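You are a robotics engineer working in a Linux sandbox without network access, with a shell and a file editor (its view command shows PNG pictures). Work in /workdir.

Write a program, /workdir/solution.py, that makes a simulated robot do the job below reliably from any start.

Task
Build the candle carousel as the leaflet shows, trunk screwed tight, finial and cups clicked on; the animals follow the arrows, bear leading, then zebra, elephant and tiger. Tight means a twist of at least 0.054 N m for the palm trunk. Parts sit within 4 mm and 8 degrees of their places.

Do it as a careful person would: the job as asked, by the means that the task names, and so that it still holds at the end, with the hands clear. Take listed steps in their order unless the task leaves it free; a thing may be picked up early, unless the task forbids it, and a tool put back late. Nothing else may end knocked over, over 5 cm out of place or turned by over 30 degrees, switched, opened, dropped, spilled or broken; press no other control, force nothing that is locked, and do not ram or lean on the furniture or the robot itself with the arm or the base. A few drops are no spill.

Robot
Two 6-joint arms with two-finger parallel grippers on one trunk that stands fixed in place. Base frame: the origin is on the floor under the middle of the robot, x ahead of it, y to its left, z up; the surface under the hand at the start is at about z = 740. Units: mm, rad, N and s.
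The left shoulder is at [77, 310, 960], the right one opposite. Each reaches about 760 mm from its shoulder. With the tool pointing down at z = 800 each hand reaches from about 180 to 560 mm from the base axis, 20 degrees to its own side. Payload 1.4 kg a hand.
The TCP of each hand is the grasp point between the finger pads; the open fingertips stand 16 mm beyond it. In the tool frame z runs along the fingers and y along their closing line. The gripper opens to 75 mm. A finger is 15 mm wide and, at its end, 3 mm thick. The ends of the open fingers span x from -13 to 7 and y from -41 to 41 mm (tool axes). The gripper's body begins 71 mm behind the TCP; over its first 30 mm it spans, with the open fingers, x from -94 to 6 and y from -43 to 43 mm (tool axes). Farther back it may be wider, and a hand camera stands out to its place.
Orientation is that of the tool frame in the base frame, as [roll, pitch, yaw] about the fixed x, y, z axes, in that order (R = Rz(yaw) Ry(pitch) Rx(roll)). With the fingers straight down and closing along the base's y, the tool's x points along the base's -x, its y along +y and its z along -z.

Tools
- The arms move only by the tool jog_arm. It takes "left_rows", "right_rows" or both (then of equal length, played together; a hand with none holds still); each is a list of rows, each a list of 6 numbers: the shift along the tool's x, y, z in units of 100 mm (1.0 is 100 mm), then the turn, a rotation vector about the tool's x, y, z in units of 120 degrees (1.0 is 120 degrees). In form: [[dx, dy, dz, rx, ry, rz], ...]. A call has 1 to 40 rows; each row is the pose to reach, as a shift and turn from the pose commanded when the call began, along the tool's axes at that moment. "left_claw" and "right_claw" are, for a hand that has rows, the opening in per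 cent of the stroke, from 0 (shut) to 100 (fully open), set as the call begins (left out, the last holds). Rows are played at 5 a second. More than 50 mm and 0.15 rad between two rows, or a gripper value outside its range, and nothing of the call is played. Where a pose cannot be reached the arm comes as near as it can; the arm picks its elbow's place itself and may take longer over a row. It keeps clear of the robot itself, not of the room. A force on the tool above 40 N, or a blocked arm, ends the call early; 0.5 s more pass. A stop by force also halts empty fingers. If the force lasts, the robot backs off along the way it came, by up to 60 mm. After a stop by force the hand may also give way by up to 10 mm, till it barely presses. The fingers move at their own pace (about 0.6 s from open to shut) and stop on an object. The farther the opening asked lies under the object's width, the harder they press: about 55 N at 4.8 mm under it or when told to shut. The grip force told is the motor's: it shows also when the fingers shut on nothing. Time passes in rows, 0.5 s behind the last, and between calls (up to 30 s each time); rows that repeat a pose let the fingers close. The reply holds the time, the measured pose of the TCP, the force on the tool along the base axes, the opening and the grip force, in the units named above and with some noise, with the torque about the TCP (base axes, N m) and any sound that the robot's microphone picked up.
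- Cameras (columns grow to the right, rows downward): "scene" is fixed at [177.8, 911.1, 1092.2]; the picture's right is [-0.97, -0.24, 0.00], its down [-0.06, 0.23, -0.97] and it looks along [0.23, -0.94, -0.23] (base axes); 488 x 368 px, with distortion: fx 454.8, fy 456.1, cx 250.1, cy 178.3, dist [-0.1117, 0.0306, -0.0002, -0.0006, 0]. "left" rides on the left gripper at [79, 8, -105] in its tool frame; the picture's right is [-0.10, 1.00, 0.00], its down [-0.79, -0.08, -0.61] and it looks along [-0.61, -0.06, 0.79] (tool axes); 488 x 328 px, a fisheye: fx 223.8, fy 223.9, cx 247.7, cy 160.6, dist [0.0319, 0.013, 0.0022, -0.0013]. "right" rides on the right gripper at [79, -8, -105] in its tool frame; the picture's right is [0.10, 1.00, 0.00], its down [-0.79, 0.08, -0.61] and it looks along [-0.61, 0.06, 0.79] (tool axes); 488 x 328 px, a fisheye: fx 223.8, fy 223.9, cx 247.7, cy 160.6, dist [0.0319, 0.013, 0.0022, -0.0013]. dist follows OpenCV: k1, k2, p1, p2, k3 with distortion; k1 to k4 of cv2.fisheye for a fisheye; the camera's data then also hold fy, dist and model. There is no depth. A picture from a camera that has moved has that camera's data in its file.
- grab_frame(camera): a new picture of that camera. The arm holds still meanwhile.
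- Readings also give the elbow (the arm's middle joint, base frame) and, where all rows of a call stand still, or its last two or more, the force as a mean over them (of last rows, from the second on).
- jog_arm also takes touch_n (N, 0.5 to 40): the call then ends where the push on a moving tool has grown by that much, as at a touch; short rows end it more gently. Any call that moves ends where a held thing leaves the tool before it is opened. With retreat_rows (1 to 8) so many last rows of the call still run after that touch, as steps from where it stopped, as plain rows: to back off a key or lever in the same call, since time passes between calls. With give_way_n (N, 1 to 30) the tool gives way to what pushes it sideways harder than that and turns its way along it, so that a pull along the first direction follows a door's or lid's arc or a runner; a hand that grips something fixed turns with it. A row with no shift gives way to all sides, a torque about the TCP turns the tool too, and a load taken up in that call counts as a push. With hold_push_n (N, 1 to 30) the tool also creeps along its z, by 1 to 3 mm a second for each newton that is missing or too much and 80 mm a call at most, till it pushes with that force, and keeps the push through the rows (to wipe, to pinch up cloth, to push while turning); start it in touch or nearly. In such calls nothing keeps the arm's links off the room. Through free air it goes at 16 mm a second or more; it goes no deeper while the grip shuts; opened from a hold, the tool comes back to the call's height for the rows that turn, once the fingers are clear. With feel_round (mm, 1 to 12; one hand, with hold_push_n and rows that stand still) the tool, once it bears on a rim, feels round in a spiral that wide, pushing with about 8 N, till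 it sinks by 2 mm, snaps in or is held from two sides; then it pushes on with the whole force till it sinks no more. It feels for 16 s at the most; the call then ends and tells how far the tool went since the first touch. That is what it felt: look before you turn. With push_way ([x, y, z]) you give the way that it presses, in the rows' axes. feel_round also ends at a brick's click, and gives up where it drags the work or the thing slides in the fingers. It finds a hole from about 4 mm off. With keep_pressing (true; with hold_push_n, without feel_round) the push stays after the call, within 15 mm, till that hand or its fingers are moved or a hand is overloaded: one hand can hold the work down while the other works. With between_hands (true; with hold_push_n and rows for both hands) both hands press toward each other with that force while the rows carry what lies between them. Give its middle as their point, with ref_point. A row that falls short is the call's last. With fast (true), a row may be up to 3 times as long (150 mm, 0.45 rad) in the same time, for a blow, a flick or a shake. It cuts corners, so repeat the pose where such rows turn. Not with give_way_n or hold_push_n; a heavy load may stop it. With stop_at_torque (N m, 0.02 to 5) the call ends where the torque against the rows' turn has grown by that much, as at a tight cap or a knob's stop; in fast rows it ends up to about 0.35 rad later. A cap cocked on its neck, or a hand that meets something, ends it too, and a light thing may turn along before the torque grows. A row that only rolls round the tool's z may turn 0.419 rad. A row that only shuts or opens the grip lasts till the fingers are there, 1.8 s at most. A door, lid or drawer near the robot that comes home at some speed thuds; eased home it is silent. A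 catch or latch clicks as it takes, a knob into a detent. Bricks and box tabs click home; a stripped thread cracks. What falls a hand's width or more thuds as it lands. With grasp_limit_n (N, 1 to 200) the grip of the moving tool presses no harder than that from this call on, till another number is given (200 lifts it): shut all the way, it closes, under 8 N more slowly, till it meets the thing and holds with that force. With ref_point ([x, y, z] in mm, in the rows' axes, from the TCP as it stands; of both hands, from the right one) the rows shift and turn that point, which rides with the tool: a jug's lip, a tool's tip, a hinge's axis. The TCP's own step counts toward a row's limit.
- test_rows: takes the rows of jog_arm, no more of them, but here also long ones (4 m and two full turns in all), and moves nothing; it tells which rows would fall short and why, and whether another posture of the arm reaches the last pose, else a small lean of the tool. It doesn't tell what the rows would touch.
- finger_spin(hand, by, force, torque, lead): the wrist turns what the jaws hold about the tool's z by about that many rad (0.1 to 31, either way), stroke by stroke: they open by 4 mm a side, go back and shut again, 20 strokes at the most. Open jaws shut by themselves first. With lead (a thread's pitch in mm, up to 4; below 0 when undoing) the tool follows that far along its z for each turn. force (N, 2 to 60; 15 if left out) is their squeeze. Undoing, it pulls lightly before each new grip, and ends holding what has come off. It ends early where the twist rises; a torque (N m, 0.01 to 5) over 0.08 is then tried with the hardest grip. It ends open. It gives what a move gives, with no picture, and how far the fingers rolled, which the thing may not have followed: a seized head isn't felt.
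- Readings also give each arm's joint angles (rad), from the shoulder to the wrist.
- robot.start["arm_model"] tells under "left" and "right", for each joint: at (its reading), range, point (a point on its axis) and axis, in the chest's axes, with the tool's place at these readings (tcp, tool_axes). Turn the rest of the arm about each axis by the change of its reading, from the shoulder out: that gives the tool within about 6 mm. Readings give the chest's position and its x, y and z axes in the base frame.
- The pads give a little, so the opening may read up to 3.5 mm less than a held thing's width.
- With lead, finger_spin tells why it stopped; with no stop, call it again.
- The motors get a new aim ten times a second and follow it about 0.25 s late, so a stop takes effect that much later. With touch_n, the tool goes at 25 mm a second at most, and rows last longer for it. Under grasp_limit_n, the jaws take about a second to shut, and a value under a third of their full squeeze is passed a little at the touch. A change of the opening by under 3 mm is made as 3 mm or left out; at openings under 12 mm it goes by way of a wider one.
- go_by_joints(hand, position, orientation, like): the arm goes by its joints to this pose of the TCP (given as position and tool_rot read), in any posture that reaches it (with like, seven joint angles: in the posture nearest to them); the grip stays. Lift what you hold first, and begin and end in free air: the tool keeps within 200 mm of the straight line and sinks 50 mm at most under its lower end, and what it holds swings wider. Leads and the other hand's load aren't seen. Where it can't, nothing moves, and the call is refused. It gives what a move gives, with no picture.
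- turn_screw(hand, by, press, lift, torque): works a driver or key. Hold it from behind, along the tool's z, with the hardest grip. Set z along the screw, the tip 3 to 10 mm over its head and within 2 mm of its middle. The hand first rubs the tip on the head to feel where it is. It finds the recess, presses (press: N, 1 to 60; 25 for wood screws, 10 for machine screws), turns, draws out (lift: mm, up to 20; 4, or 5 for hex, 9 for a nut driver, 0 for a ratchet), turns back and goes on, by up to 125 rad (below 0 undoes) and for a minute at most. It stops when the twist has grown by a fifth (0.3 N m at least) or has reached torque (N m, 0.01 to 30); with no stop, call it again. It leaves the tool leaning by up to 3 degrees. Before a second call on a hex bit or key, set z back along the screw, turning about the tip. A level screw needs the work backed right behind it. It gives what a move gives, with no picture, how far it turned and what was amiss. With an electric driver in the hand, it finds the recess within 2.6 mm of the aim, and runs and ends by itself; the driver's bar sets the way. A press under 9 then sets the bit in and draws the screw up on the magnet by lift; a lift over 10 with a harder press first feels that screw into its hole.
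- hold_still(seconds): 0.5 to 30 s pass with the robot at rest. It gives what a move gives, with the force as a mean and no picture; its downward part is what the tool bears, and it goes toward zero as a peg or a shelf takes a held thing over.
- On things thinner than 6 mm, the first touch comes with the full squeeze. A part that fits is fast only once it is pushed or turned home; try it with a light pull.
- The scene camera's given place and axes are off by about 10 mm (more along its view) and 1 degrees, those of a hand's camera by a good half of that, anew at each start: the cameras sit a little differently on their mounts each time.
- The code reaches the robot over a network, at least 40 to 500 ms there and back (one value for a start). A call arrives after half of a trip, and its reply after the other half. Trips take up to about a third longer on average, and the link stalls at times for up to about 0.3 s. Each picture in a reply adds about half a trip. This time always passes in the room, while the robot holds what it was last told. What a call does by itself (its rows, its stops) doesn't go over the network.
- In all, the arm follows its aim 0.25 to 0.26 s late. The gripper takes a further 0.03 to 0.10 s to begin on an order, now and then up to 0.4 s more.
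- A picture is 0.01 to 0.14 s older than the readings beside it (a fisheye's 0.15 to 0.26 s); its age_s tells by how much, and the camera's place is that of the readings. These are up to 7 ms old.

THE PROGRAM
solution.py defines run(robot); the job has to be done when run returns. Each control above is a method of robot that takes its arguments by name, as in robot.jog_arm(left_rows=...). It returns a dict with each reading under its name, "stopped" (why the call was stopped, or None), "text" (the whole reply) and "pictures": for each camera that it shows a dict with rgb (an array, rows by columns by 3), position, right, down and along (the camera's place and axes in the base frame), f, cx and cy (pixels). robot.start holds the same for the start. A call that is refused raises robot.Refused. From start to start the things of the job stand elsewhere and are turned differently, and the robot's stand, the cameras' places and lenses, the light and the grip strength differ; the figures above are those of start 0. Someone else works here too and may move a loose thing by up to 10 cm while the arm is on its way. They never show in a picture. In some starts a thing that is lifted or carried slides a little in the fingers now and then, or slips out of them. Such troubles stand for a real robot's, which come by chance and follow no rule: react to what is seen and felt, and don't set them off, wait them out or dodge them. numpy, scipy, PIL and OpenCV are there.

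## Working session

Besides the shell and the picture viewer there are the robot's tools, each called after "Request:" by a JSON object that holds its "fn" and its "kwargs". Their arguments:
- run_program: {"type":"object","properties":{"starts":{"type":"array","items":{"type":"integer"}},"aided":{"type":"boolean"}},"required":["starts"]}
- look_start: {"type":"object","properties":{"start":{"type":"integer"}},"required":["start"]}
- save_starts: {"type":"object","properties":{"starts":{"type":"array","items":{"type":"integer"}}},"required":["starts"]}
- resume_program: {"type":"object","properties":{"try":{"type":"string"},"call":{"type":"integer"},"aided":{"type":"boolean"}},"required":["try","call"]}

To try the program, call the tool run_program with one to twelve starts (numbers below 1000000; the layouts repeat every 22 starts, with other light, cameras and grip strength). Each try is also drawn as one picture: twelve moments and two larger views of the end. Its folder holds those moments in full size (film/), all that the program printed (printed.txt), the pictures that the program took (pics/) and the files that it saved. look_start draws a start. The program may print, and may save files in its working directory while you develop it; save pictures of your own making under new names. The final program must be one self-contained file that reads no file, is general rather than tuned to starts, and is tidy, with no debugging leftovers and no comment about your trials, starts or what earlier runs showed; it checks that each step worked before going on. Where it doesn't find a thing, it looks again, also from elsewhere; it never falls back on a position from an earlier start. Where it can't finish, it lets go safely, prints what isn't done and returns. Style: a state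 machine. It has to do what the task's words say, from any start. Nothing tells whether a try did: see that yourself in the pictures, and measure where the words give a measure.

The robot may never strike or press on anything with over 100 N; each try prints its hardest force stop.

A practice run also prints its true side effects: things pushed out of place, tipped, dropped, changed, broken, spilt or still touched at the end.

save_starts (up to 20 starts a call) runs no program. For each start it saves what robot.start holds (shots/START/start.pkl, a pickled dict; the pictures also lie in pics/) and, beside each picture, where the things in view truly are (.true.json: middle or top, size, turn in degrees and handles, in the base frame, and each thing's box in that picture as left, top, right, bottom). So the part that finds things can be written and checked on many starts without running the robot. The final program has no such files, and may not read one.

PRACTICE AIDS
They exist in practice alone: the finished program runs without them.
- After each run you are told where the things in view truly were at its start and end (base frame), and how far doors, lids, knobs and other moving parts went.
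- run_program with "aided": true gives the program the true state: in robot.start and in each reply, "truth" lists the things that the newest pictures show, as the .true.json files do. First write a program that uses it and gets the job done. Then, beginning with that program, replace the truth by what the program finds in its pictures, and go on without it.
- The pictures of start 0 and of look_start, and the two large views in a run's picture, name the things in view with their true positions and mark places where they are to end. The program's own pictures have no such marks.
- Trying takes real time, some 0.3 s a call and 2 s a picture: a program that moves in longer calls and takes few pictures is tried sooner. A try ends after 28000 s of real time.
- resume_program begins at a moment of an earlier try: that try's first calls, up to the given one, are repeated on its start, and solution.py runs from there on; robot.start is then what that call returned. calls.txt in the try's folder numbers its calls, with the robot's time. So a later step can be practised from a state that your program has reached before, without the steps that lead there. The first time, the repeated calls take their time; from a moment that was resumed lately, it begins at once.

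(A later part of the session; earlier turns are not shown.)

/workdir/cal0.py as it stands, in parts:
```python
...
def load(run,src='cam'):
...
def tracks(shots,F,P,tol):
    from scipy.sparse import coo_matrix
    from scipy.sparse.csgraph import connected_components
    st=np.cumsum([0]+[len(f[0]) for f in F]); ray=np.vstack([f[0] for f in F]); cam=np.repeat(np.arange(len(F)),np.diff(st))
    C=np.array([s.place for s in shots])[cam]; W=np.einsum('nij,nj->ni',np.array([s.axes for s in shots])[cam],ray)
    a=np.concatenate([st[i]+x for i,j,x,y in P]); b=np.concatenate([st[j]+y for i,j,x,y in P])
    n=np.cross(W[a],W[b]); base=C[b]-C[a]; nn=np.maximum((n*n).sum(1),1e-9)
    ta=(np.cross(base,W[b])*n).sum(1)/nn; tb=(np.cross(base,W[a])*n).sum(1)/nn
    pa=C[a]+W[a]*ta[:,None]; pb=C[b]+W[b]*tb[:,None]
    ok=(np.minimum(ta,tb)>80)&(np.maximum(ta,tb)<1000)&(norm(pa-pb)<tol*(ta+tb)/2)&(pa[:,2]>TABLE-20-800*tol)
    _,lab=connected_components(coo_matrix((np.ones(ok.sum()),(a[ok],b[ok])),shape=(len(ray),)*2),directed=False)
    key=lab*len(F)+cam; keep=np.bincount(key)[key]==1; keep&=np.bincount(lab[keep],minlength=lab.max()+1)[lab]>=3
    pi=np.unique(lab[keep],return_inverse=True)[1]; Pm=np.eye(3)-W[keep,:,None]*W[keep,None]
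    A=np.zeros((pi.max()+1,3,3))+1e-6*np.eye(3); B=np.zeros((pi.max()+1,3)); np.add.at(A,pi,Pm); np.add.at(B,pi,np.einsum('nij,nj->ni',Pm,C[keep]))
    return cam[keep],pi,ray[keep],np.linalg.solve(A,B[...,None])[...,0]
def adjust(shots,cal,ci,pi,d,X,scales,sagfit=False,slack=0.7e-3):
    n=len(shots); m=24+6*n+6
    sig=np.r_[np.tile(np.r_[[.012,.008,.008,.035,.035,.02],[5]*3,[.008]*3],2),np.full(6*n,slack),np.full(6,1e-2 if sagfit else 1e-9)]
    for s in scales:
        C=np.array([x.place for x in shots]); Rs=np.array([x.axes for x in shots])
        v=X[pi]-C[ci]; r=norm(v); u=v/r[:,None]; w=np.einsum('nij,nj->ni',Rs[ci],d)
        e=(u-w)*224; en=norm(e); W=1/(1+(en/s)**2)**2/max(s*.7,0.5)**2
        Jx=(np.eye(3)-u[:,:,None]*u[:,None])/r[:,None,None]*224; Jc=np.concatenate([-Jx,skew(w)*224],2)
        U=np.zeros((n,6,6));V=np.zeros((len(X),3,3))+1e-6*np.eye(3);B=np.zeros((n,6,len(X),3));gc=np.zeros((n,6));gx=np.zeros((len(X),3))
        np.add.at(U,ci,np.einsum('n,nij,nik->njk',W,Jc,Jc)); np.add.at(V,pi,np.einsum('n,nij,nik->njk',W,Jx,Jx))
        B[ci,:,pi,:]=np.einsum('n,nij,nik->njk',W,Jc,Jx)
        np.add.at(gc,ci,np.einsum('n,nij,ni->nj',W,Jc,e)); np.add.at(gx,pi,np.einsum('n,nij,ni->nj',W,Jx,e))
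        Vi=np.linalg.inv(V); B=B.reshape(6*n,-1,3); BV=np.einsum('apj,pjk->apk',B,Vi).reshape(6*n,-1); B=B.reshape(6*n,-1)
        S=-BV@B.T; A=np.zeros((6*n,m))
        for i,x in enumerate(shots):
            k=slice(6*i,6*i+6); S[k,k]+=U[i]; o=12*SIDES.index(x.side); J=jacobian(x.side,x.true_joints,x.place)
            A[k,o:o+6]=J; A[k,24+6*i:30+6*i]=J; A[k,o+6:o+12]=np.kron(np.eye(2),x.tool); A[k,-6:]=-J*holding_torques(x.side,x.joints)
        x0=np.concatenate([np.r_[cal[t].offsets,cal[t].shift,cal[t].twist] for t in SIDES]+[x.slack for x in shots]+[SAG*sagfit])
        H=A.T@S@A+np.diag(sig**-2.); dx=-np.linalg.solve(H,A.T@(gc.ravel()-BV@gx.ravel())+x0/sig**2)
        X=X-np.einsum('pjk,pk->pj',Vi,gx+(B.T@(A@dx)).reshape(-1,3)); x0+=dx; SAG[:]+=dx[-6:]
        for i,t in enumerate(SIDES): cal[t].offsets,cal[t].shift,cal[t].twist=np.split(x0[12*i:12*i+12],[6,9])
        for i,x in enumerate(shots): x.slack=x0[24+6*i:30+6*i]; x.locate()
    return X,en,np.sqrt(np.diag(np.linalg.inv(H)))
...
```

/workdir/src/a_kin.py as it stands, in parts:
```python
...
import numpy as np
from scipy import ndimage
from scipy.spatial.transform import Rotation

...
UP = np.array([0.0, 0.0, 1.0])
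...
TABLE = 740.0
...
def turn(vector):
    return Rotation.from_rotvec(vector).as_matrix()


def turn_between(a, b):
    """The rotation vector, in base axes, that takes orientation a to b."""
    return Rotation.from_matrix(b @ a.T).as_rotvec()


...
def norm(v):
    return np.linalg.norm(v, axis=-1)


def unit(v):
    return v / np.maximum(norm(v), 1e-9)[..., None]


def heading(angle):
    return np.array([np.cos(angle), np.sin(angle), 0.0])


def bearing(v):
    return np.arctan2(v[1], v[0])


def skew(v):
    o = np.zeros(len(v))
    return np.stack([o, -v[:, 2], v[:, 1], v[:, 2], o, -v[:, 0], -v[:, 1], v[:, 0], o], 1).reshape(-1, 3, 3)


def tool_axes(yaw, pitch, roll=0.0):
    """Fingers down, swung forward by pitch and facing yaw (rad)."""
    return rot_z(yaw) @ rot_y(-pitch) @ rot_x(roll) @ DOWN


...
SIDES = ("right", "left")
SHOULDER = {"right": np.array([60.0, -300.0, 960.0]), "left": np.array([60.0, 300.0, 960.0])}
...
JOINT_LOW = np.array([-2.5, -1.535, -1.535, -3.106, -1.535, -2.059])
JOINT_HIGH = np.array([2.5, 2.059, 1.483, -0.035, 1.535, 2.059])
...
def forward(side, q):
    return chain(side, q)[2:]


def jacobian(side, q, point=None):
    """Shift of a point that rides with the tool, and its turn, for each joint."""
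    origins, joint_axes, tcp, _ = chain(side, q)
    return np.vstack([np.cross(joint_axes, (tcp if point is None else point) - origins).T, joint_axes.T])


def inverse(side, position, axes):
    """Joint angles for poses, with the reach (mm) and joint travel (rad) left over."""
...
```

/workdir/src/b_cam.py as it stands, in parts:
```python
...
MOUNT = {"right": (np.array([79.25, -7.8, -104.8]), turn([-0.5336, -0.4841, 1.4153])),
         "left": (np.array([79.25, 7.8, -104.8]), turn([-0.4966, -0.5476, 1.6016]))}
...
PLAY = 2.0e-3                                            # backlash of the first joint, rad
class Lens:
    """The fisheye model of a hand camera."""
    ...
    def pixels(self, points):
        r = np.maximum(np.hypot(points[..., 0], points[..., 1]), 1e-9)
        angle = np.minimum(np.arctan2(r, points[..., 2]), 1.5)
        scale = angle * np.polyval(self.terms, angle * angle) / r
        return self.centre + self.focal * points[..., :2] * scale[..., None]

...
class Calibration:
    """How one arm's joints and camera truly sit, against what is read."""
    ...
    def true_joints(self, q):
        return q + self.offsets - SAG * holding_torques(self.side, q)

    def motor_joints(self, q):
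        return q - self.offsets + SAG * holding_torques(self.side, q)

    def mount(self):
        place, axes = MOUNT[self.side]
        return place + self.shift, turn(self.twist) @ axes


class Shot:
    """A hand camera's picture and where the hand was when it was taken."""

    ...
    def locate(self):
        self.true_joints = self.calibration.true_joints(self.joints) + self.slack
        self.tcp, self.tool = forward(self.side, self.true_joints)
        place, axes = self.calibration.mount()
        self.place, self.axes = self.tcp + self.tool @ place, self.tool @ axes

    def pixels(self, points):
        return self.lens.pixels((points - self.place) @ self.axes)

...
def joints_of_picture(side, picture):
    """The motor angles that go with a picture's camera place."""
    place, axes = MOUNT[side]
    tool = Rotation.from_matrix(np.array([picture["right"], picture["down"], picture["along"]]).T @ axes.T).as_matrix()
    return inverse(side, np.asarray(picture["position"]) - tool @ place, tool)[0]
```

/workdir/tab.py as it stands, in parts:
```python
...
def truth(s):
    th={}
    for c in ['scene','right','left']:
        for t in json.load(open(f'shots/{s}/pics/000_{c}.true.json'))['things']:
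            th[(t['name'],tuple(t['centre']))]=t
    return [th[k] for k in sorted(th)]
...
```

View /workdir/v/a.png

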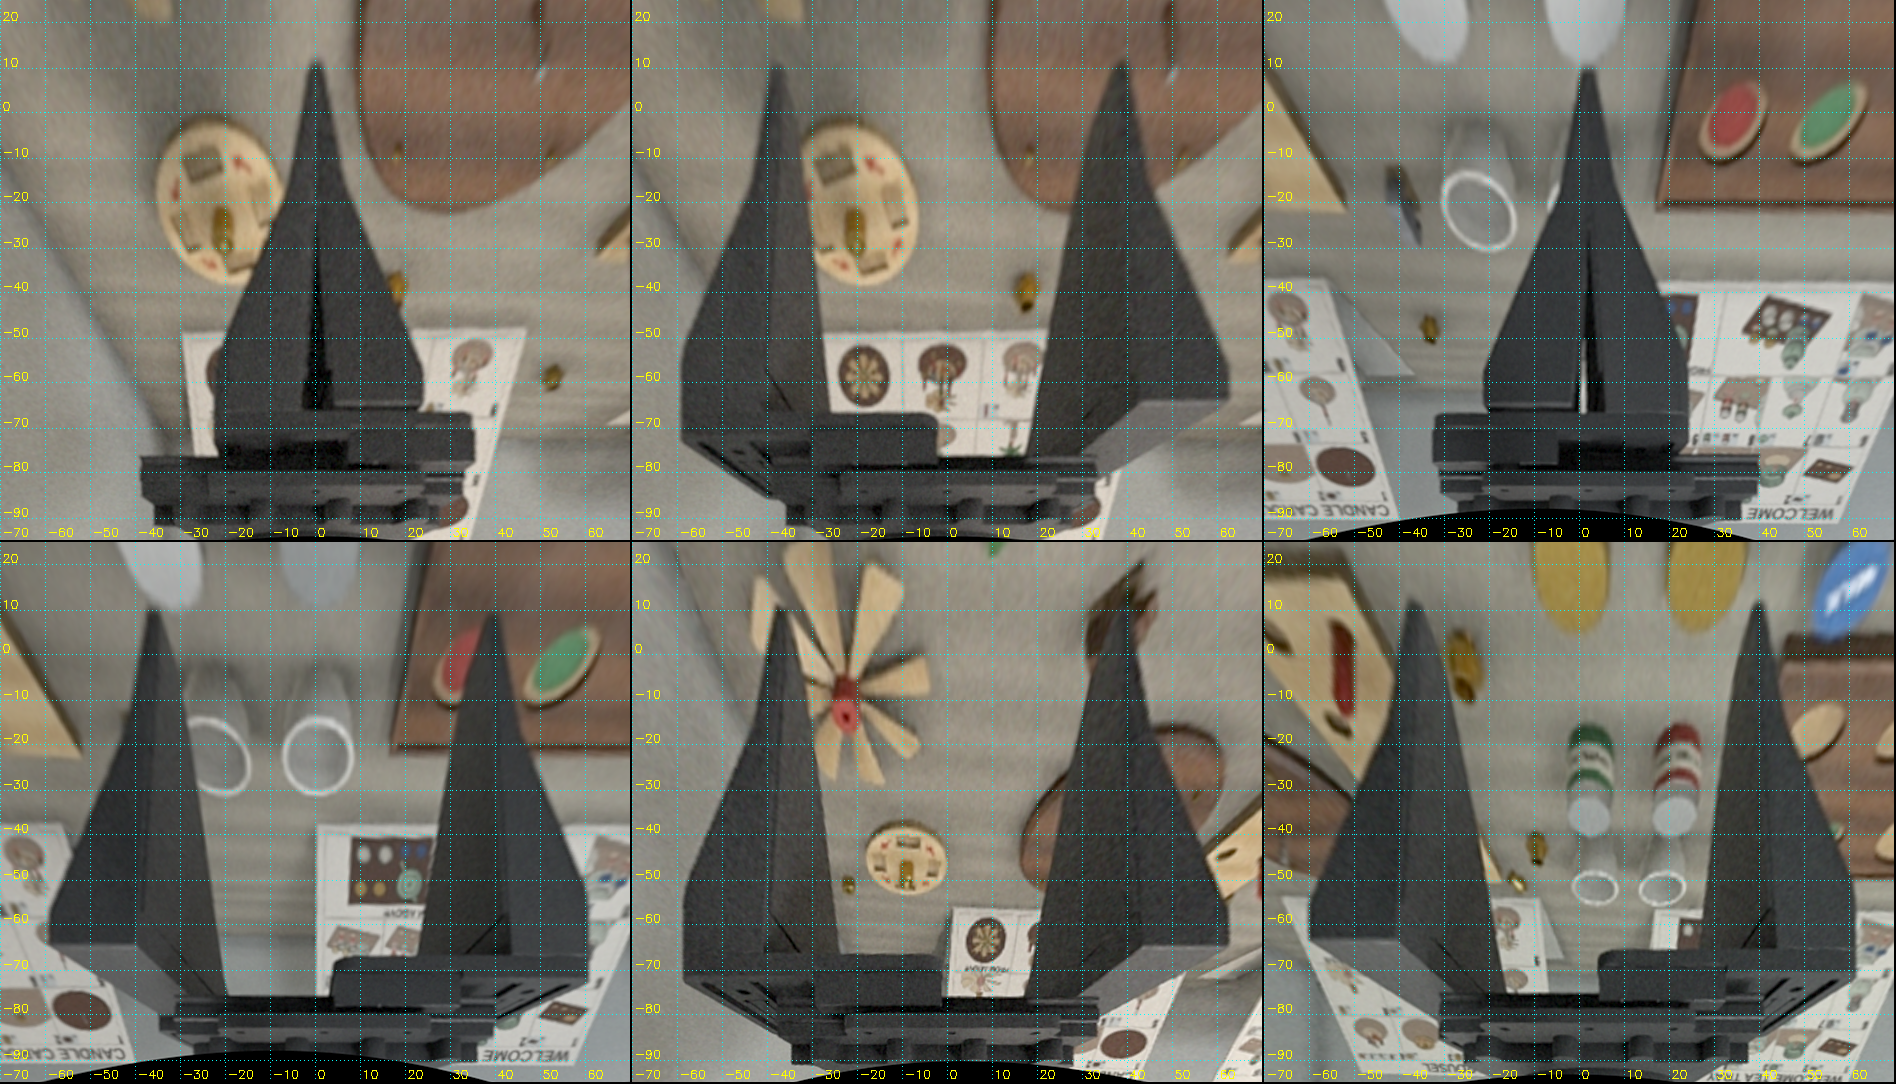

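```bash
cd /workdir; cat > src/c_cal.py <<'E'

# -------------------------------------------------------- self-calibration

CALIBRATION_SPREAD = np.r_[0.012, 0.008, 0.008, 0.035, 0.035, 0.02, [5.0] * 3, [0.008] * 3]
JOINT_SLACK = np.array([0.8, 0.5, 0.5, 0.5, 0.6, 0.5]) * 1e-3


def features(shot):
    """Rays and descriptors of the corners that a picture shows beside the hand."""
    sift = cv2.SIFT_create(contrastThreshold=0.015, enable_precise_upscale=True)
    points, codes = sift.detectAndCompute(cv2.cvtColor(shot.rgb, cv2.COLOR_RGB2GRAY),
                                          (~hand_mask(shot, 6)).astype(np.uint8))
    small = [i for i, point in enumerate(points) if point.size < 10]
    if len(small) < 2:
        return np.tile(UP, (2, 1)), np.zeros((2, 128), np.float32)
    codes = codes[small]
    return shot.lens.rays(np.array([points[i].pt for i in small])), np.sqrt(codes / codes.sum(1, keepdims=True))


def match_features(codes):
    """Pairs of feature numbers that look alike, counted through all pictures."""
    first = np.cumsum([0] + [len(c) for c in codes])
    pairs = []
    for i in range(len(codes)):
        for j in range(i):
            alike = codes[i] @ codes[j].T
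            rows, best = np.arange(len(alike)), alike.argmax(1)
            mutual = alike.argmax(0)[best] == rows
            score = alike[rows, best]
            alike[rows, best] = 0
            good = mutual & (1 - score < 0.55 * (1 - alike.max(1)))
            pairs.append(np.stack([first[i] + rows[good], first[j] + best[good]], 1))
    return np.vstack(pairs)


def link_tracks(shots, shot_of, rays, pairs, tolerance):
    """Joins the pairs whose rays meet into points seen thrice or more."""
    origins = np.array([s.place for s in shots])[shot_of]
    ways = np.einsum("nij,nj->ni", np.array([s.axes for s in shots])[shot_of], rays)
    a, b = pairs.T
    normal, base = np.cross(ways[a], ways[b]), origins[b] - origins[a]
    square = np.maximum((normal ** 2).sum(1), 1e-9)
    along_a = (np.cross(base, ways[b]) * normal).sum(1) / square
    along_b = (np.cross(base, ways[a]) * normal).sum(1) / square
    end_a, end_b = origins[a] + ways[a] * along_a[:, None], origins[b] + ways[b] * along_b[:, None]
    meet = ((np.minimum(along_a, along_b) > 60) & (np.maximum(along_a, along_b) < 1000)
            & (norm(end_a - end_b) < tolerance * (along_a + along_b) / 2) & (end_a[:, 2] > TABLE - 20 - 800 * tolerance))
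    graph = sparse.coo_matrix((np.ones(meet.sum()), (a[meet], b[meet])), shape=(len(rays),) * 2)
    label = sparse.csgraph.connected_components(graph, directed=False)[1]
    key = label * len(shots) + shot_of
    keep = np.bincount(key)[key] == 1
    keep &= np.bincount(label[keep], minlength=label.max() + 1)[label] >= 3
    point_of = np.unique(label[keep], return_inverse=True)[1]
    across = np.eye(3) - ways[keep, :, None] * ways[keep, None]
    matrices = sum_by(point_of, across) + 1e-6 * np.eye(3)
    targets = sum_by(point_of, np.einsum("nij,nj->ni", across, origins[keep]))
    return keep, point_of, np.linalg.solve(matrices, targets[..., None])[..., 0]


def sum_by(index, values, count=None):
    total = np.zeros((count or index.max() + 1,) + values.shape[1:])
    np.add.at(total, index, values)
    return total


def adjust_bundle(shots, calibrations, shot_of, point_of, rays, points, scale):
    """One Gauss-Newton step on the calibrations, the pictures' joints and the points."""
    count, focal = len(shots), shots[0].lens.focal[0]
    to_point = points[point_of] - np.array([s.place for s in shots])[shot_of]
    way = unit(to_point)
    seen = np.einsum("nij,nj->ni", np.array([s.axes for s in shots])[shot_of], rays)
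    error = (way - seen) * focal
    weight = (1 / (1 + (norm(error) / scale) ** 2) / max(0.7 * scale, 0.5))[:, None, None]
    by_point = weight * (np.eye(3) - way[:, :, None] * way[:, None]) * (focal / norm(to_point))[:, None, None]
    by_camera = np.concatenate([-by_point, weight * skew(seen) * focal], 2)
    weighted = error[..., None] * weight
    point_inverse = np.linalg.inv(sum_by(point_of, by_point.mT @ by_point) + 1e-6 * np.eye(3))
    point_slope = sum_by(point_of, by_point.mT @ weighted)[..., 0]
    coupling = np.zeros((count, 6, len(points), 3))
    coupling[shot_of, :, point_of, :] = by_camera.mT @ by_point
    eased = np.einsum("apj,pjk->apk", coupling.reshape(6 * count, -1, 3), point_inverse).reshape(6 * count, -1)
    coupling = coupling.reshape(6 * count, -1)
    normal = linalg.block_diag(*sum_by(shot_of, by_camera.mT @ by_camera, count)) - eased @ coupling.T
    slope = sum_by(shot_of, by_camera.mT @ weighted, count).ravel() - eased @ point_slope.ravel()

    link = np.zeros((6 * count, 24 + 6 * count))
    for i, shot in enumerate(shots):
        rows, first = slice(6 * i, 6 * i + 6), 12 * SIDES.index(shot.side)
        link[rows, first:first + 6] = link[rows, 24 + 6 * i:30 + 6 * i] = jacobian(shot.side, shot.true_joints, shot.place)
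        link[rows, first + 6:first + 12] = np.kron(np.eye(2), shot.tool)
    state = np.concatenate([np.r_[c.offsets, c.shift, c.twist] for c in calibrations] + [s.slack for s in shots])
    prior = np.r_[np.tile(CALIBRATION_SPREAD, 2), np.tile(JOINT_SLACK, count)] ** -2
    normal, slope = link.T @ normal @ link + np.diag(prior), link.T @ slope + prior * state
    for i, calibration in enumerate(calibrations):
        own = slice(12 * i + 6, 12 * i + 12)
        finger_normal, finger_slope = calibration.finger_terms()
        normal[own, own] += finger_normal
        slope[own] += finger_slope
    step = -np.linalg.solve(normal, slope)
    state += step
    for i, calibration in enumerate(calibrations):
        calibration.offsets, calibration.shift, calibration.twist = np.split(state[12 * i:12 * i + 12], [6, 9])
    for i, shot in enumerate(shots):
        shot.slack = state[24 + 6 * i:30 + 6 * i]
        shot.locate()
    pull = point_slope + (coupling.T @ (link @ step)).reshape(-1, 3)
    return points - np.einsum("pjk,pk->pj", point_inverse, pull), norm(error)


def calibrate(shots, calibrations):
    """Fits both arms' calibrations to the pictures; gives each picture's count of agreeing corners."""
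    rays, codes = zip(*(features(s) for s in shots))
    shot_of = np.repeat(np.arange(len(shots)), [len(r) for r in rays])
    rays, pairs = np.vstack(rays), match_features(codes)
    for tolerance, scales in ((0.12, (30, 20, 12, 8, 5, 3, 2)), (0.012, (2, 1.5, 1, 1, 1))):
        keep, point_of, points = link_tracks(shots, shot_of, rays, pairs, tolerance)
        for scale in scales:
            points, error = adjust_bundle(shots, calibrations, shot_of[keep], point_of, rays[keep], points, scale)
    return np.bincount(shot_of[keep][error < 1], minlength=len(shots))
E
python3 - <<'E'
s=open('/workdir/src/a_kin.py').read()
s=s.replace("from scipy import ndimage\n","from scipy import linalg, ndimage, sparse\n")
open('/workdir/src/a_kin.py','w').write(s)
s=open('/workdir/src/b_cam.py').read()
s=s.replace('''        return place + self.shift, turn(self.twist) @ axes
''','''        return place + self.shift, turn(self.twist) @ axes

    def finger_terms(self):
        return np.zeros((6, 6)), np.zeros(6)
''')
s+='''

# A finger in slices: z along the tool, its back's x, its thickness.  Its front lies at x = FINGER_FRONT.
FINGER = np.array([[15.0, -4, 2.5], [5, -13, 3.8], [-15, -30, 7], [-28, -43, 12.5], [-42, -61, 18], [-55, -88, 23], [-72, -94, 23]])
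FINGER_FRONT = 7.0


def hand_mask(shot, margin):
    """The pixels that the picture's own hand, or the rim of the lens, covers."""
    place, axes = shot.calibration.mount()
    blocks = [[(x, y, z) for x in np.linspace(-94, 7, 4) for y in np.linspace(-45, 45, 7) for z in (-67, -100, -140)]]
    for side in (-1, 1):
        for pair in zip(FINGER, FINGER[1:]):
            blocks.append([(x, side * (shot.width / 2 + y), z) for z, back, thick in pair
                           for x, y in ((FINGER_FRONT, 0), (FINGER_FRONT, thick), (back, 0), (back, 3))])
    mask = np.zeros(shot.rgb.shape[:2], np.uint8)
    for block in blocks:
        outline = cv2.convexHull(shot.lens.pixels((np.array(block) - place) @ axes).astype(np.float32))
        cv2.fillConvexPoly(mask, np.round(outline * 16).astype(np.int32), 1, shift=4)
    rows, columns = np.ogrid[:mask.shape[0], :mask.shape[1]]
    mask |= np.hypot(columns - shot.lens.centre[0], rows - shot.lens.centre[1]) > 1.1 * shot.lens.focal[0]
    return cv2.dilate(mask, cv2.getStructuringElement(cv2.MORPH_ELLIPSE, (2 * margin + 1,) * 2)) > 0
'''
open('/workdir/src/b_cam.py','w').write(s)
E
cat > src/x_arm.py <<'E'
import pickle,time,os
np.set_printoptions(precision=1,suppress=True,linewidth=190)
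LOG=[]
def extra(r):
    return [l for l in r['text'].split('\n') if not l.startswith(('t:','left_','right_','chest','right joints allow','left joints allow'))]
def canon(side,q):
    s=1 if side=='right' else -1
    return np.array([s*q[0],q[1],q[3]-np.pi/2,q[4]-np.pi/2,-s*(q[5]-np.pi/2),-s*q[6]])
def ori(y=0,p=0,r=0): return tool_axes(*np.radians([y,p,r]))
class X:
    robot=None; truth={}; calls=0
def call(name,**kw):
    r=getattr(X.robot,name)(**kw); X.calls+=1
    for t in r.get('truth') or []: X.truth[t['name']]=t
    X.all=r.get('truth')
    if 't' in r:
        X.last=r
        for a in X.arms: a.update(r)
    return r
def tr(name): return [t for n,t in X.truth.items() if name in n][0]
def trs(name): t=tr(name); return f"{name}{[int(v) for v in t['centre']]} y{t['yaw']:.0f} T{t['tilt']}"
BAND=np.array([7,14,16,18,10,9])*1e-3
class XArm:
    def __init__(s,side):
        s.side=side; s.cal=Calibration(side); s.q=None; s.play=0; s.aim=None; s.bias=np.zeros(6)
    def update(s,r):
        q=canon(s.side,r[s.side+'_joint angles'])
        q=(q+inverse(s.side,np.array(r[s.side+'_position']),forward(s.side,q)[1])[0])/2 if inverse(s.side,*forward(s.side,q))[1]>10 else q
        if s.q is not None: s.play=np.clip(s.play-(q[0]-s.q[0]),-PLAY,PLAY)
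        else: s.aim=q.copy()
        s.q=q; s.F=np.array(r[s.side+'_contact_force']); s.M=np.array(r[s.side+'_moment']); s.w=r[s.side+'_width']; s.g=r[s.side+'_grasp_force']
        s.tq=s.cal.true_joints(q+np.eye(6)[0]*s.play); s.p,s.R=forward(s.side,s.tq)
    def toq(s,p,R):
        q,sl,m=inverse(s.side,np.array(p,float),R); q=s.cal.motor_joints(q)
        if sl<1 or min((q-JOINT_LOW).min(),(JOINT_HIGH-q).min())<0.01: raise Exception(f'unreachable {p} {sl} {q}')
        return q
    def rows(s,qs):
        p0,R0=forward(s.side,s.aim); o=[]
        for q in qs:
            p,R=forward(s.side,q); o.append([float(v) for v in np.r_[R0.T@(p-p0)/100,Rotation.from_matrix(R0.T@R).as_rotvec()/np.radians(120)]])
        return o
    def play_q(s,qs,claw=None,free=True,**kw):
        for i in range(0,len(qs),40):
            kw[s.side+'_rows']=s.rows(qs[i:i+40])
            if claw is not None: kw[s.side+'_claw']=float(claw/0.75)
            r=call('jog_arm',**kw); s.aim=qs[i:i+40][-1].copy(); s.r=r
            if r['stopped']: s.aim=s.q.copy(); break
        if free: s.aim=np.clip(s.aim,s.q-BAND*1.3,s.q+BAND*1.3)
        if (r['stopped'] and 'touch_n' not in kw) or 'reach' in r['text']: print('!!',s.side,r['stopped'],extra(r))
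        return r
    def joint(s,p,R,hold=0,**kw):
        q=s.toq(p,R); s.goal=np.array(p,float),R; s.bias[:]=0
        n=1
        while True:
            qs=[s.aim+(q-s.aim)*k/n for k in range(n+1)]; P=[forward(s.side,x) for x in qs]
            if max(max(norm(a[0]-b[0])/38,norm(turn_between(a[1],b[1]))/0.14) for a,b in zip(P,P[1:]))<1: break
            n+=1
        return s.play_q(qs[1:]+[q]*hold,**kw)
    def line(s,p,R=None,step=20,hold=0,**kw):
        p0,R0=s.goal; R=R0 if R is None else R; p=np.array(p,float); w=turn_between(R0,R)
        n=int(max(1,np.ceil(norm(p-p0)/step),np.ceil(norm(w)/0.12)))
        qs=[s.toq(p0+(p-p0)*k/n,turn(w*k/n)@R0)+s.bias for k in range(1,n+1)]; s.goal=p,R
        r=s.play_q(qs+[qs[-1]]*hold,**kw)
        if r['stopped']: s.goal=s.p.copy(),R; s.bias[:]=0
        return r
    def by(s,d,**kw): return s.line(s.goal[0]+d,**kw)
    def settle(s,tol=0.5,n=6):
        for i in range(n):
            e=s.goal[0]-s.p
            if norm(e*[1,1,.5])<tol: break
            s.bias+=np.linalg.solve(jacobian(s.side,s.tq),np.r_[e,turn_between(s.R,s.goal[1])*0.3])*(1 if i<2 else 0.7); s.line(*s.goal,hold=1)
        return s.p-s.goal[0]
    def grip(s,w,f=None,**kw):
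        if f: kw['grasp_limit_n']=f
        return s.play_q([s.aim]*(6 if f else 1),claw=w,free=False,**kw)
    def look(s,tag=None):
        r=call('grab_frame',camera=s.side); p=r['pictures'][s.side]
        q=joints_of_picture(s.side,p); q[0]+=s.play
        sh=Shot(p['rgb'],Lens(p),s.cal,q,s.w); sh.tag=tag; sh.truth=r.get('truth'); LOG.append(sh); return sh
def save():
    pickle.dump([dict(rgb=x.rgb,side=x.side,joints=x.joints,width=x.width,tag=x.tag,truth=x.truth,slack=x.slack) for x in LOG],open('shots.pkl','wb'))
    pickle.dump({a.side:vars(a.cal) for a in X.arms},open('cal.pkl','wb'))
def mark(name):
    print('MARK',name,X.calls); pickle.dump((X.calls,X.truth,[{k:(vars(v) if k=='cal' else v) for k,v in vars(a).items() if k!='r'} for a in X.arms]),open(name+'.pkl','wb'))
VIEWS=[(290,330,960,0,-12,0),(420,330,950,0,0,0),(560,320,950,0,22,0),(520,200,960,20,30,-25),(400,230,950,80,5,0),(300,130,950,30,-5,0),(430,110,960,25,8,20),(560,100,960,20,42,0),(420,170,950,-30,18,-15),(370,170,960,-70,5,10),(330,270,1000,0,30,25),(300,20,1000,35,25,-20),(400,0,980,60,35,0)]
def begin(robot,resume=None):
    X.robot=robot; X.arms=a,b=XArm('right'),XArm('left')
    if resume:
        X.calls,X.truth,st=pickle.load(open('/workdir/runs/'+resume+'.pkl','rb'))
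        for x,d in zip(X.arms,st): vars(x.cal).update(d.pop('cal')); vars(x).update(d)
        return a,b
    for t in robot.start['truth']: X.truth[t['name']]=t
    for x in X.arms: x.update(robot.start)
    b.joint([280,430,1000],ori())
    for x,sg in ((a,1),(b,-1)):
        for px,y,z,yaw,pitch,roll in VIEWS:
            try: x.joint([px,-sg*y,z],ori(sg*yaw,pitch,sg*roll),hold=1); x.look('cal')
            except Exception as e: print(e)
        x.joint([300,-sg*300,980],ori(0,10))
    print(calibrate(LOG,[a.cal,b.cal])); call('hold_still',seconds=0.5); mark('cal')
    return a,b
def az(a,p): return np.degrees(bearing(np.array(p)-SHOULDER[a.side]))
def at(p,R,g=(0,0,8)): return np.array(p,float)-R@np.array(g,float)
def pick(a,p,R,w,f=20,g=(0,0,8),tag=None,top=900):
    t=at(p,R,g); a.joint([*t[:2],top],R,claw=w); a.line(t+[0,0,35],hold=1); a.settle(1); a.look(tag); a.line(t,step=10,hold=1); e=a.settle(0.7); a.look(tag)
    a.grip(0,f); print('picked',tag,'err',e,'w',a.w,'g',a.g,'after',a.p-t); a.look(tag); a.bias[:]=0; a.line([*t[:2],top])
E
cat > src/x_e3.py <<'E'
def sweep(a,t,R,name,offs,depth,touch=4,above=8):
    for o in offs:
        p=t+[o[0],o[1],above]; a.line(p,R,hold=1); e=a.settle(0.4); p0=a.p.copy(); f0=a.F.copy()
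        r=a.by([0,0,-above-depth],step=2,touch_n=touch,free=False,hold=2)
        print(o,'from',p0-t,'to',a.p-t,'F',a.F-f0,'w',a.w,'stop' if r['stopped'] else '',trs(name),trs('base'),extra(r) if o is offs[0] else '')
        a.bias[:]=0; a.line([*a.goal[0][:2],t[2]+above+4],step=8)
def run(robot):
  a,b=begin(robot)
  try:
    c=np.array(tr('base')['centre'])
    for name,x,yaws,d,zc in (('collar',a,(39,),80,802),('bear',a,(11,50),85,812),('crown',a,(0,),110,805),('tiger',a,(49,),90,812),('zebra',b,(-40,-80),90,815),('finial',b,(-40,-90),85,805),('cup',b,(-30,),90,810),('turntable',a,(0,-20),120,825),('fan',a,(-5,),120,830)):
        p=np.array(tr(name)['centre'])
        for yaw in yaws:
          for pitch,dd,z in ((0,25,880),(20,d*.7,zc+40),(42,d,zc+15)):
            R=ori(yaw,pitch); cam=np.r_[p[:2],z]-dd*heading(np.radians(yaw)); t=cam-R@MOUNT[x.side][0]
            t[2]=max(t[2],808)
            try: x.toq(t,R); x.joint([*t[:2],900],R); x.line(t,hold=1); x.look(name); x.by([0,0,900-t[2]])
            except Exception as e: print(name,yaw,pitch,str(e)[:40])
        if name in('tiger','cup'): x.joint([300,SHOULDER[x.side][1],980],ori(0,10))
    for yaw,pitch,d,z in ((22,0,-50,870),(60,10,-40,860),(22,30,0,830),(-10,40,0,820),(22,45,-70,815),(50,45,40,830)):
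        a.joint(np.r_[c[:2],z]+d*heading(np.radians(yaw)),ori(yaw,pitch),hold=1); a.look('base')
    a.by([0,0,80])
    R=ori(30,20); p=np.array(tr('collar')['centre']); pick(a,p+[0,0,3],R,45,tag='collar'); print(trs('collar')); mark('collar')
    t=at([c[0],c[1],811],R); a.joint(t+[0,0,40],R); a.look('collar'); print(trs('collar'),a.p+a.R@[0,0,8])
    sweep(a,t,R,'collar',[(x,0) for x in range(-4,5)]+[(0,y) for y in range(-4,5)],12)
  finally: save()
E
cat src/{a_kin,b_cam,c_cal,x_arm,x_e3}.py > solution.py
```

```text
(no output)
```

Request:
{"fn": "run_program", "kwargs": {"starts": [11], "aided": true}}

```text
start 11: the program crashed; ended at 301 s after 226 calls; force stops 0; side effects: none; picture: runs/007_start11/film.png
truly, at the start (base frame, mm): carousel base middle [383.0, -165.0, 770.0], turned -90.0 degrees; brass collar middle [255.0, -140.0, 748.0], turned 24.0 degrees; carousel turntable middle [488.0, -352.0, 761.0], turned -73.0 degrees; wooden tiger middle [199.0, -57.0, 758.0], turned 139.0 degrees; wooden elephant middle [508.0, 139.0, 760.0], turned 2.0 degrees; wooden zebra middle [208.0, 102.0, 763.0], turned 157.0 degrees; wooden bear middle [227.0, -218.0, 758.0], turned 101.0 degrees; palm crown middle [197.0, -339.0, 751.0], turned -97.0 degrees; carousel fan middle [329.0, -386.0, 754.0], turned 96.0 degrees; thin red candle middle [284.0, 75.0, 779.0], turned 87.0 degrees; thin red candle middle [334.0, 73.0, 779.0], turned 87.0 degrees; thin red candle middle [384.0, 70.0, 779.0], turned 87.0 degrees; thin red candle middle [434.0, 68.0, 779.0], turned 87.0 degrees; palm trunk middle [486.0, 15.0, 813.0], turned 87.0 degrees; brass finial middle [209.0, 21.0, 750.0], turned -90.0 degrees; candle cup middle [318.0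, 166.0, 755.0], turned -1.0 degrees
truly, at the end (base frame, mm): carousel base middle [383.0, -165.0, 770.0], turned -90.0 degrees; brass collar middle [188.0, -134.0, 748.0], turned 17.0 degrees; carousel turntable middle [488.0, -352.0, 761.0], turned -73.0 degrees; wooden tiger middle [199.0, -57.0, 758.0], turned 139.0 degrees; wooden elephant middle [508.0, 139.0, 760.0], turned 2.0 degrees; wooden zebra middle [208.0, 102.0, 763.0], turned 157.0 degrees; wooden bear middle [227.0, -218.0, 758.0], turned 101.0 degrees; palm crown middle [197.0, -339.0, 751.0], turned -97.0 degrees; carousel fan middle [329.0, -386.0, 754.0], turned 96.0 degrees; thin red candle middle [284.0, 75.0, 779.0], turned 87.0 degrees; thin red candle middle [334.0, 73.0, 779.0], turned 87.0 degrees; thin red candle middle [384.0, 70.0, 779.0], turned 87.0 degrees; thin red candle middle [434.0, 68.0, 779.0], turned 87.0 degrees; palm trunk middle [486.0, 15.0, 813.0], turned 87.0 degrees; brass finial middle [209.0, 21.0, 750.0], turned -90.0 degrees; candle cup middle [318.0, 166.0, 755.0], turned -1.0 degrees
m and 0.0 rad)"]
!! right None ["right hand out of reach, approached as far as the arm can: row 1 (row 1: the arm would meet the robot's body; short by 7.0 mm and 0.017 rad)"]
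!! right None ["right hand out of reach, approached as far as the arm can: row 1 (row 1: the arm would meet the robot's body; short by 9.0 mm and 0.017 rad)"]
!! right None ["right hand out of reach, approached as far as the arm can: row 1 (row 1: the arm would meet the robot's body; short by 11.0 mm and 0.017 rad)"]
!! right None ["right hand out of reach, approached as far as the arm can: row 1 (row 1: the arm would meet the robot's body; short by 13.0 mm and 0.017 rad)"]
!! right None ["right hand out of reach, approached as far as the arm can: row 1 (row 1: the arm would meet the robot's body; short by 20.0 mm and 0.017 rad)"]
Traceback (most recent call last):
  File "solution.py", line 490, in run
    R=ori(30,20); p=np.array(tr('collar')['centre']); pick(a,p+[0,0,3],R,45,tag='collar'); print(trs('collar')); mark('collar')
                                                      ~~~~^^^^^^^^^^^^^^^^^^^^^^^^^^^^^^^
  File "solution.py", line 466, in pick
    t=at(p,R,g); a.joint([*t[:2],top],R,claw=w); a.line(t+[0,0,35],hold=1); a.settle(1); a.look(tag); a.line(t,step=10,hold=1); e=a.settle(0.7); a.look(tag)
                                                                                                                                  ~~~~~~~~^^^^^
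  File "solution.py", line 432, in settle
    s.bias+=np.linalg.solve(jacobian(s.side,s.tq),np.r_[e,turn_between(s.R,s.goal[1])*0.3])*(1 if i<2 else 0.7); s.line(*s.goal,hold=1)
                                                                                                                 ~~~~~~^^^^^^^^^^^^^^^^
  File "solution.py", line 424, in line
    r=s.play_q(qs+[qs[-1]]*hold,**kw)
  File "solution.py", line 407, in play_q
    r=call('jog_arm',**kw); s.aim=qs[i:i+40][-1].copy(); s.r=r
  File "solution.py", line 374, in call
    r=getattr(X.robot,name)(**kw); X.calls+=1
Refused: row 1 steps farther than a row can; nothing moved
```

```bash
cd /workdir && ls -la . src runs v | head -120
```

```text
.:
total 112
drwxr-xr-x  8 agent agent  4096 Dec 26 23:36 .
drwxr-xr-x 22 root  root   4096 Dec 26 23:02 ..
-rw-r--r--  1 agent agent  1213 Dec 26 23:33 an1.py
-rw-r--r--  1 agent agent   574 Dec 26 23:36 an2.py
-rw-r--r--  1 agent agent  4265 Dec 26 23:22 ba.py
-rw-r--r--  1 agent agent  3883 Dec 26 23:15 base_x.py
-rw-r--r--  1 agent agent  5872 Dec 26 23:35 cal0.py
-rw-r--r--  1 agent agent  2248 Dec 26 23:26 fitm.py
-rw-r--r--  1 agent agent  1465 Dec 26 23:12 geo.py
-rw-r--r--  1 agent agent  1596 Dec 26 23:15 kin.py
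drwxr-xr-x  2 agent agent  4096 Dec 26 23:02 pics
drwxr-xr-x 10 agent agent  4096 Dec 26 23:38 runs
drwxr-xr-x 42 agent agent  4096 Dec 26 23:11 shots
-rw-r--r--  1 agent agent 24161 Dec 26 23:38 solution.py
drwxr-xr-x  2 agent agent  4096 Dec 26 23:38 src
drwxr-xr-x  3 agent agent  4096 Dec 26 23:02 start0
-rw-r--r--  1 agent agent   772 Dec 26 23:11 tab.py
-rw-r--r--  1 agent agent   467 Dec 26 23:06 up.py
drwxr-xr-x  2 agent agent  4096 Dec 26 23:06 v
-rw-r--r--  1 agent agent  1122 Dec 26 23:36 viz.py

runs:
total 40
drwxr-xr-x 10 agent agent 4096 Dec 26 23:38 .
drwxr-xr-x  8 agent agent 4096 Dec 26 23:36 ..
drwxr-xr-x  3 agent agent 4096 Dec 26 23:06 002_start1
drwxr-xr-x  4 agent agent 4096 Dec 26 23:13 004_start0
drwxr-xr-x  4 agent agent 4096 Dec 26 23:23 005_start18
drwxr-xr-x  4 agent agent 4096 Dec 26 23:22 005_start8
drwxr-xr-x  4 agent agent 4096 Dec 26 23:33 006_start11
drwxr-xr-x  4 agent agent 4096 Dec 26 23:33 006_start17
drwxr-xr-x  4 agent agent 4096 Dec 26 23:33 006_start4
drwxr-xr-x  4 agent agent 4096 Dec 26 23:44 007_start11

src:
total 52
drwxr-xr-x 2 agent agent 4096 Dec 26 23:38 .
drwxr-xr-x 8 agent agent 4096 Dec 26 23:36 ..
-rw-r--r-- 1 agent agent 4599 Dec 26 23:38 a_kin.py
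-rw-r--r-- 1 agent agent 4810 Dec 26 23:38 b_cam.py
-rw-r--r-- 1 agent agent 6712 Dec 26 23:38 c_cal.py
-rw-r--r-- 1 agent agent 6134 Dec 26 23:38 x_arm.py
-rw-r--r-- 1 agent agent 4383 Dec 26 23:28 x_col.py
-rw-r--r-- 1 agent agent 1906 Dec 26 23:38 x_e3.py

v:
total 9924
drwxr-xr-x 2 agent agent    4096 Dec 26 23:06 .
drwxr-xr-x 8 agent agent    4096 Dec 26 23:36 ..
-rw-r--r-- 1 agent agent 2720233 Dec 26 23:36 a.png
-rw-r--r-- 1 agent agent 2447883 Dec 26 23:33 b.png
-rw-r--r-- 1 agent agent 4978863 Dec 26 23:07 c.png
```

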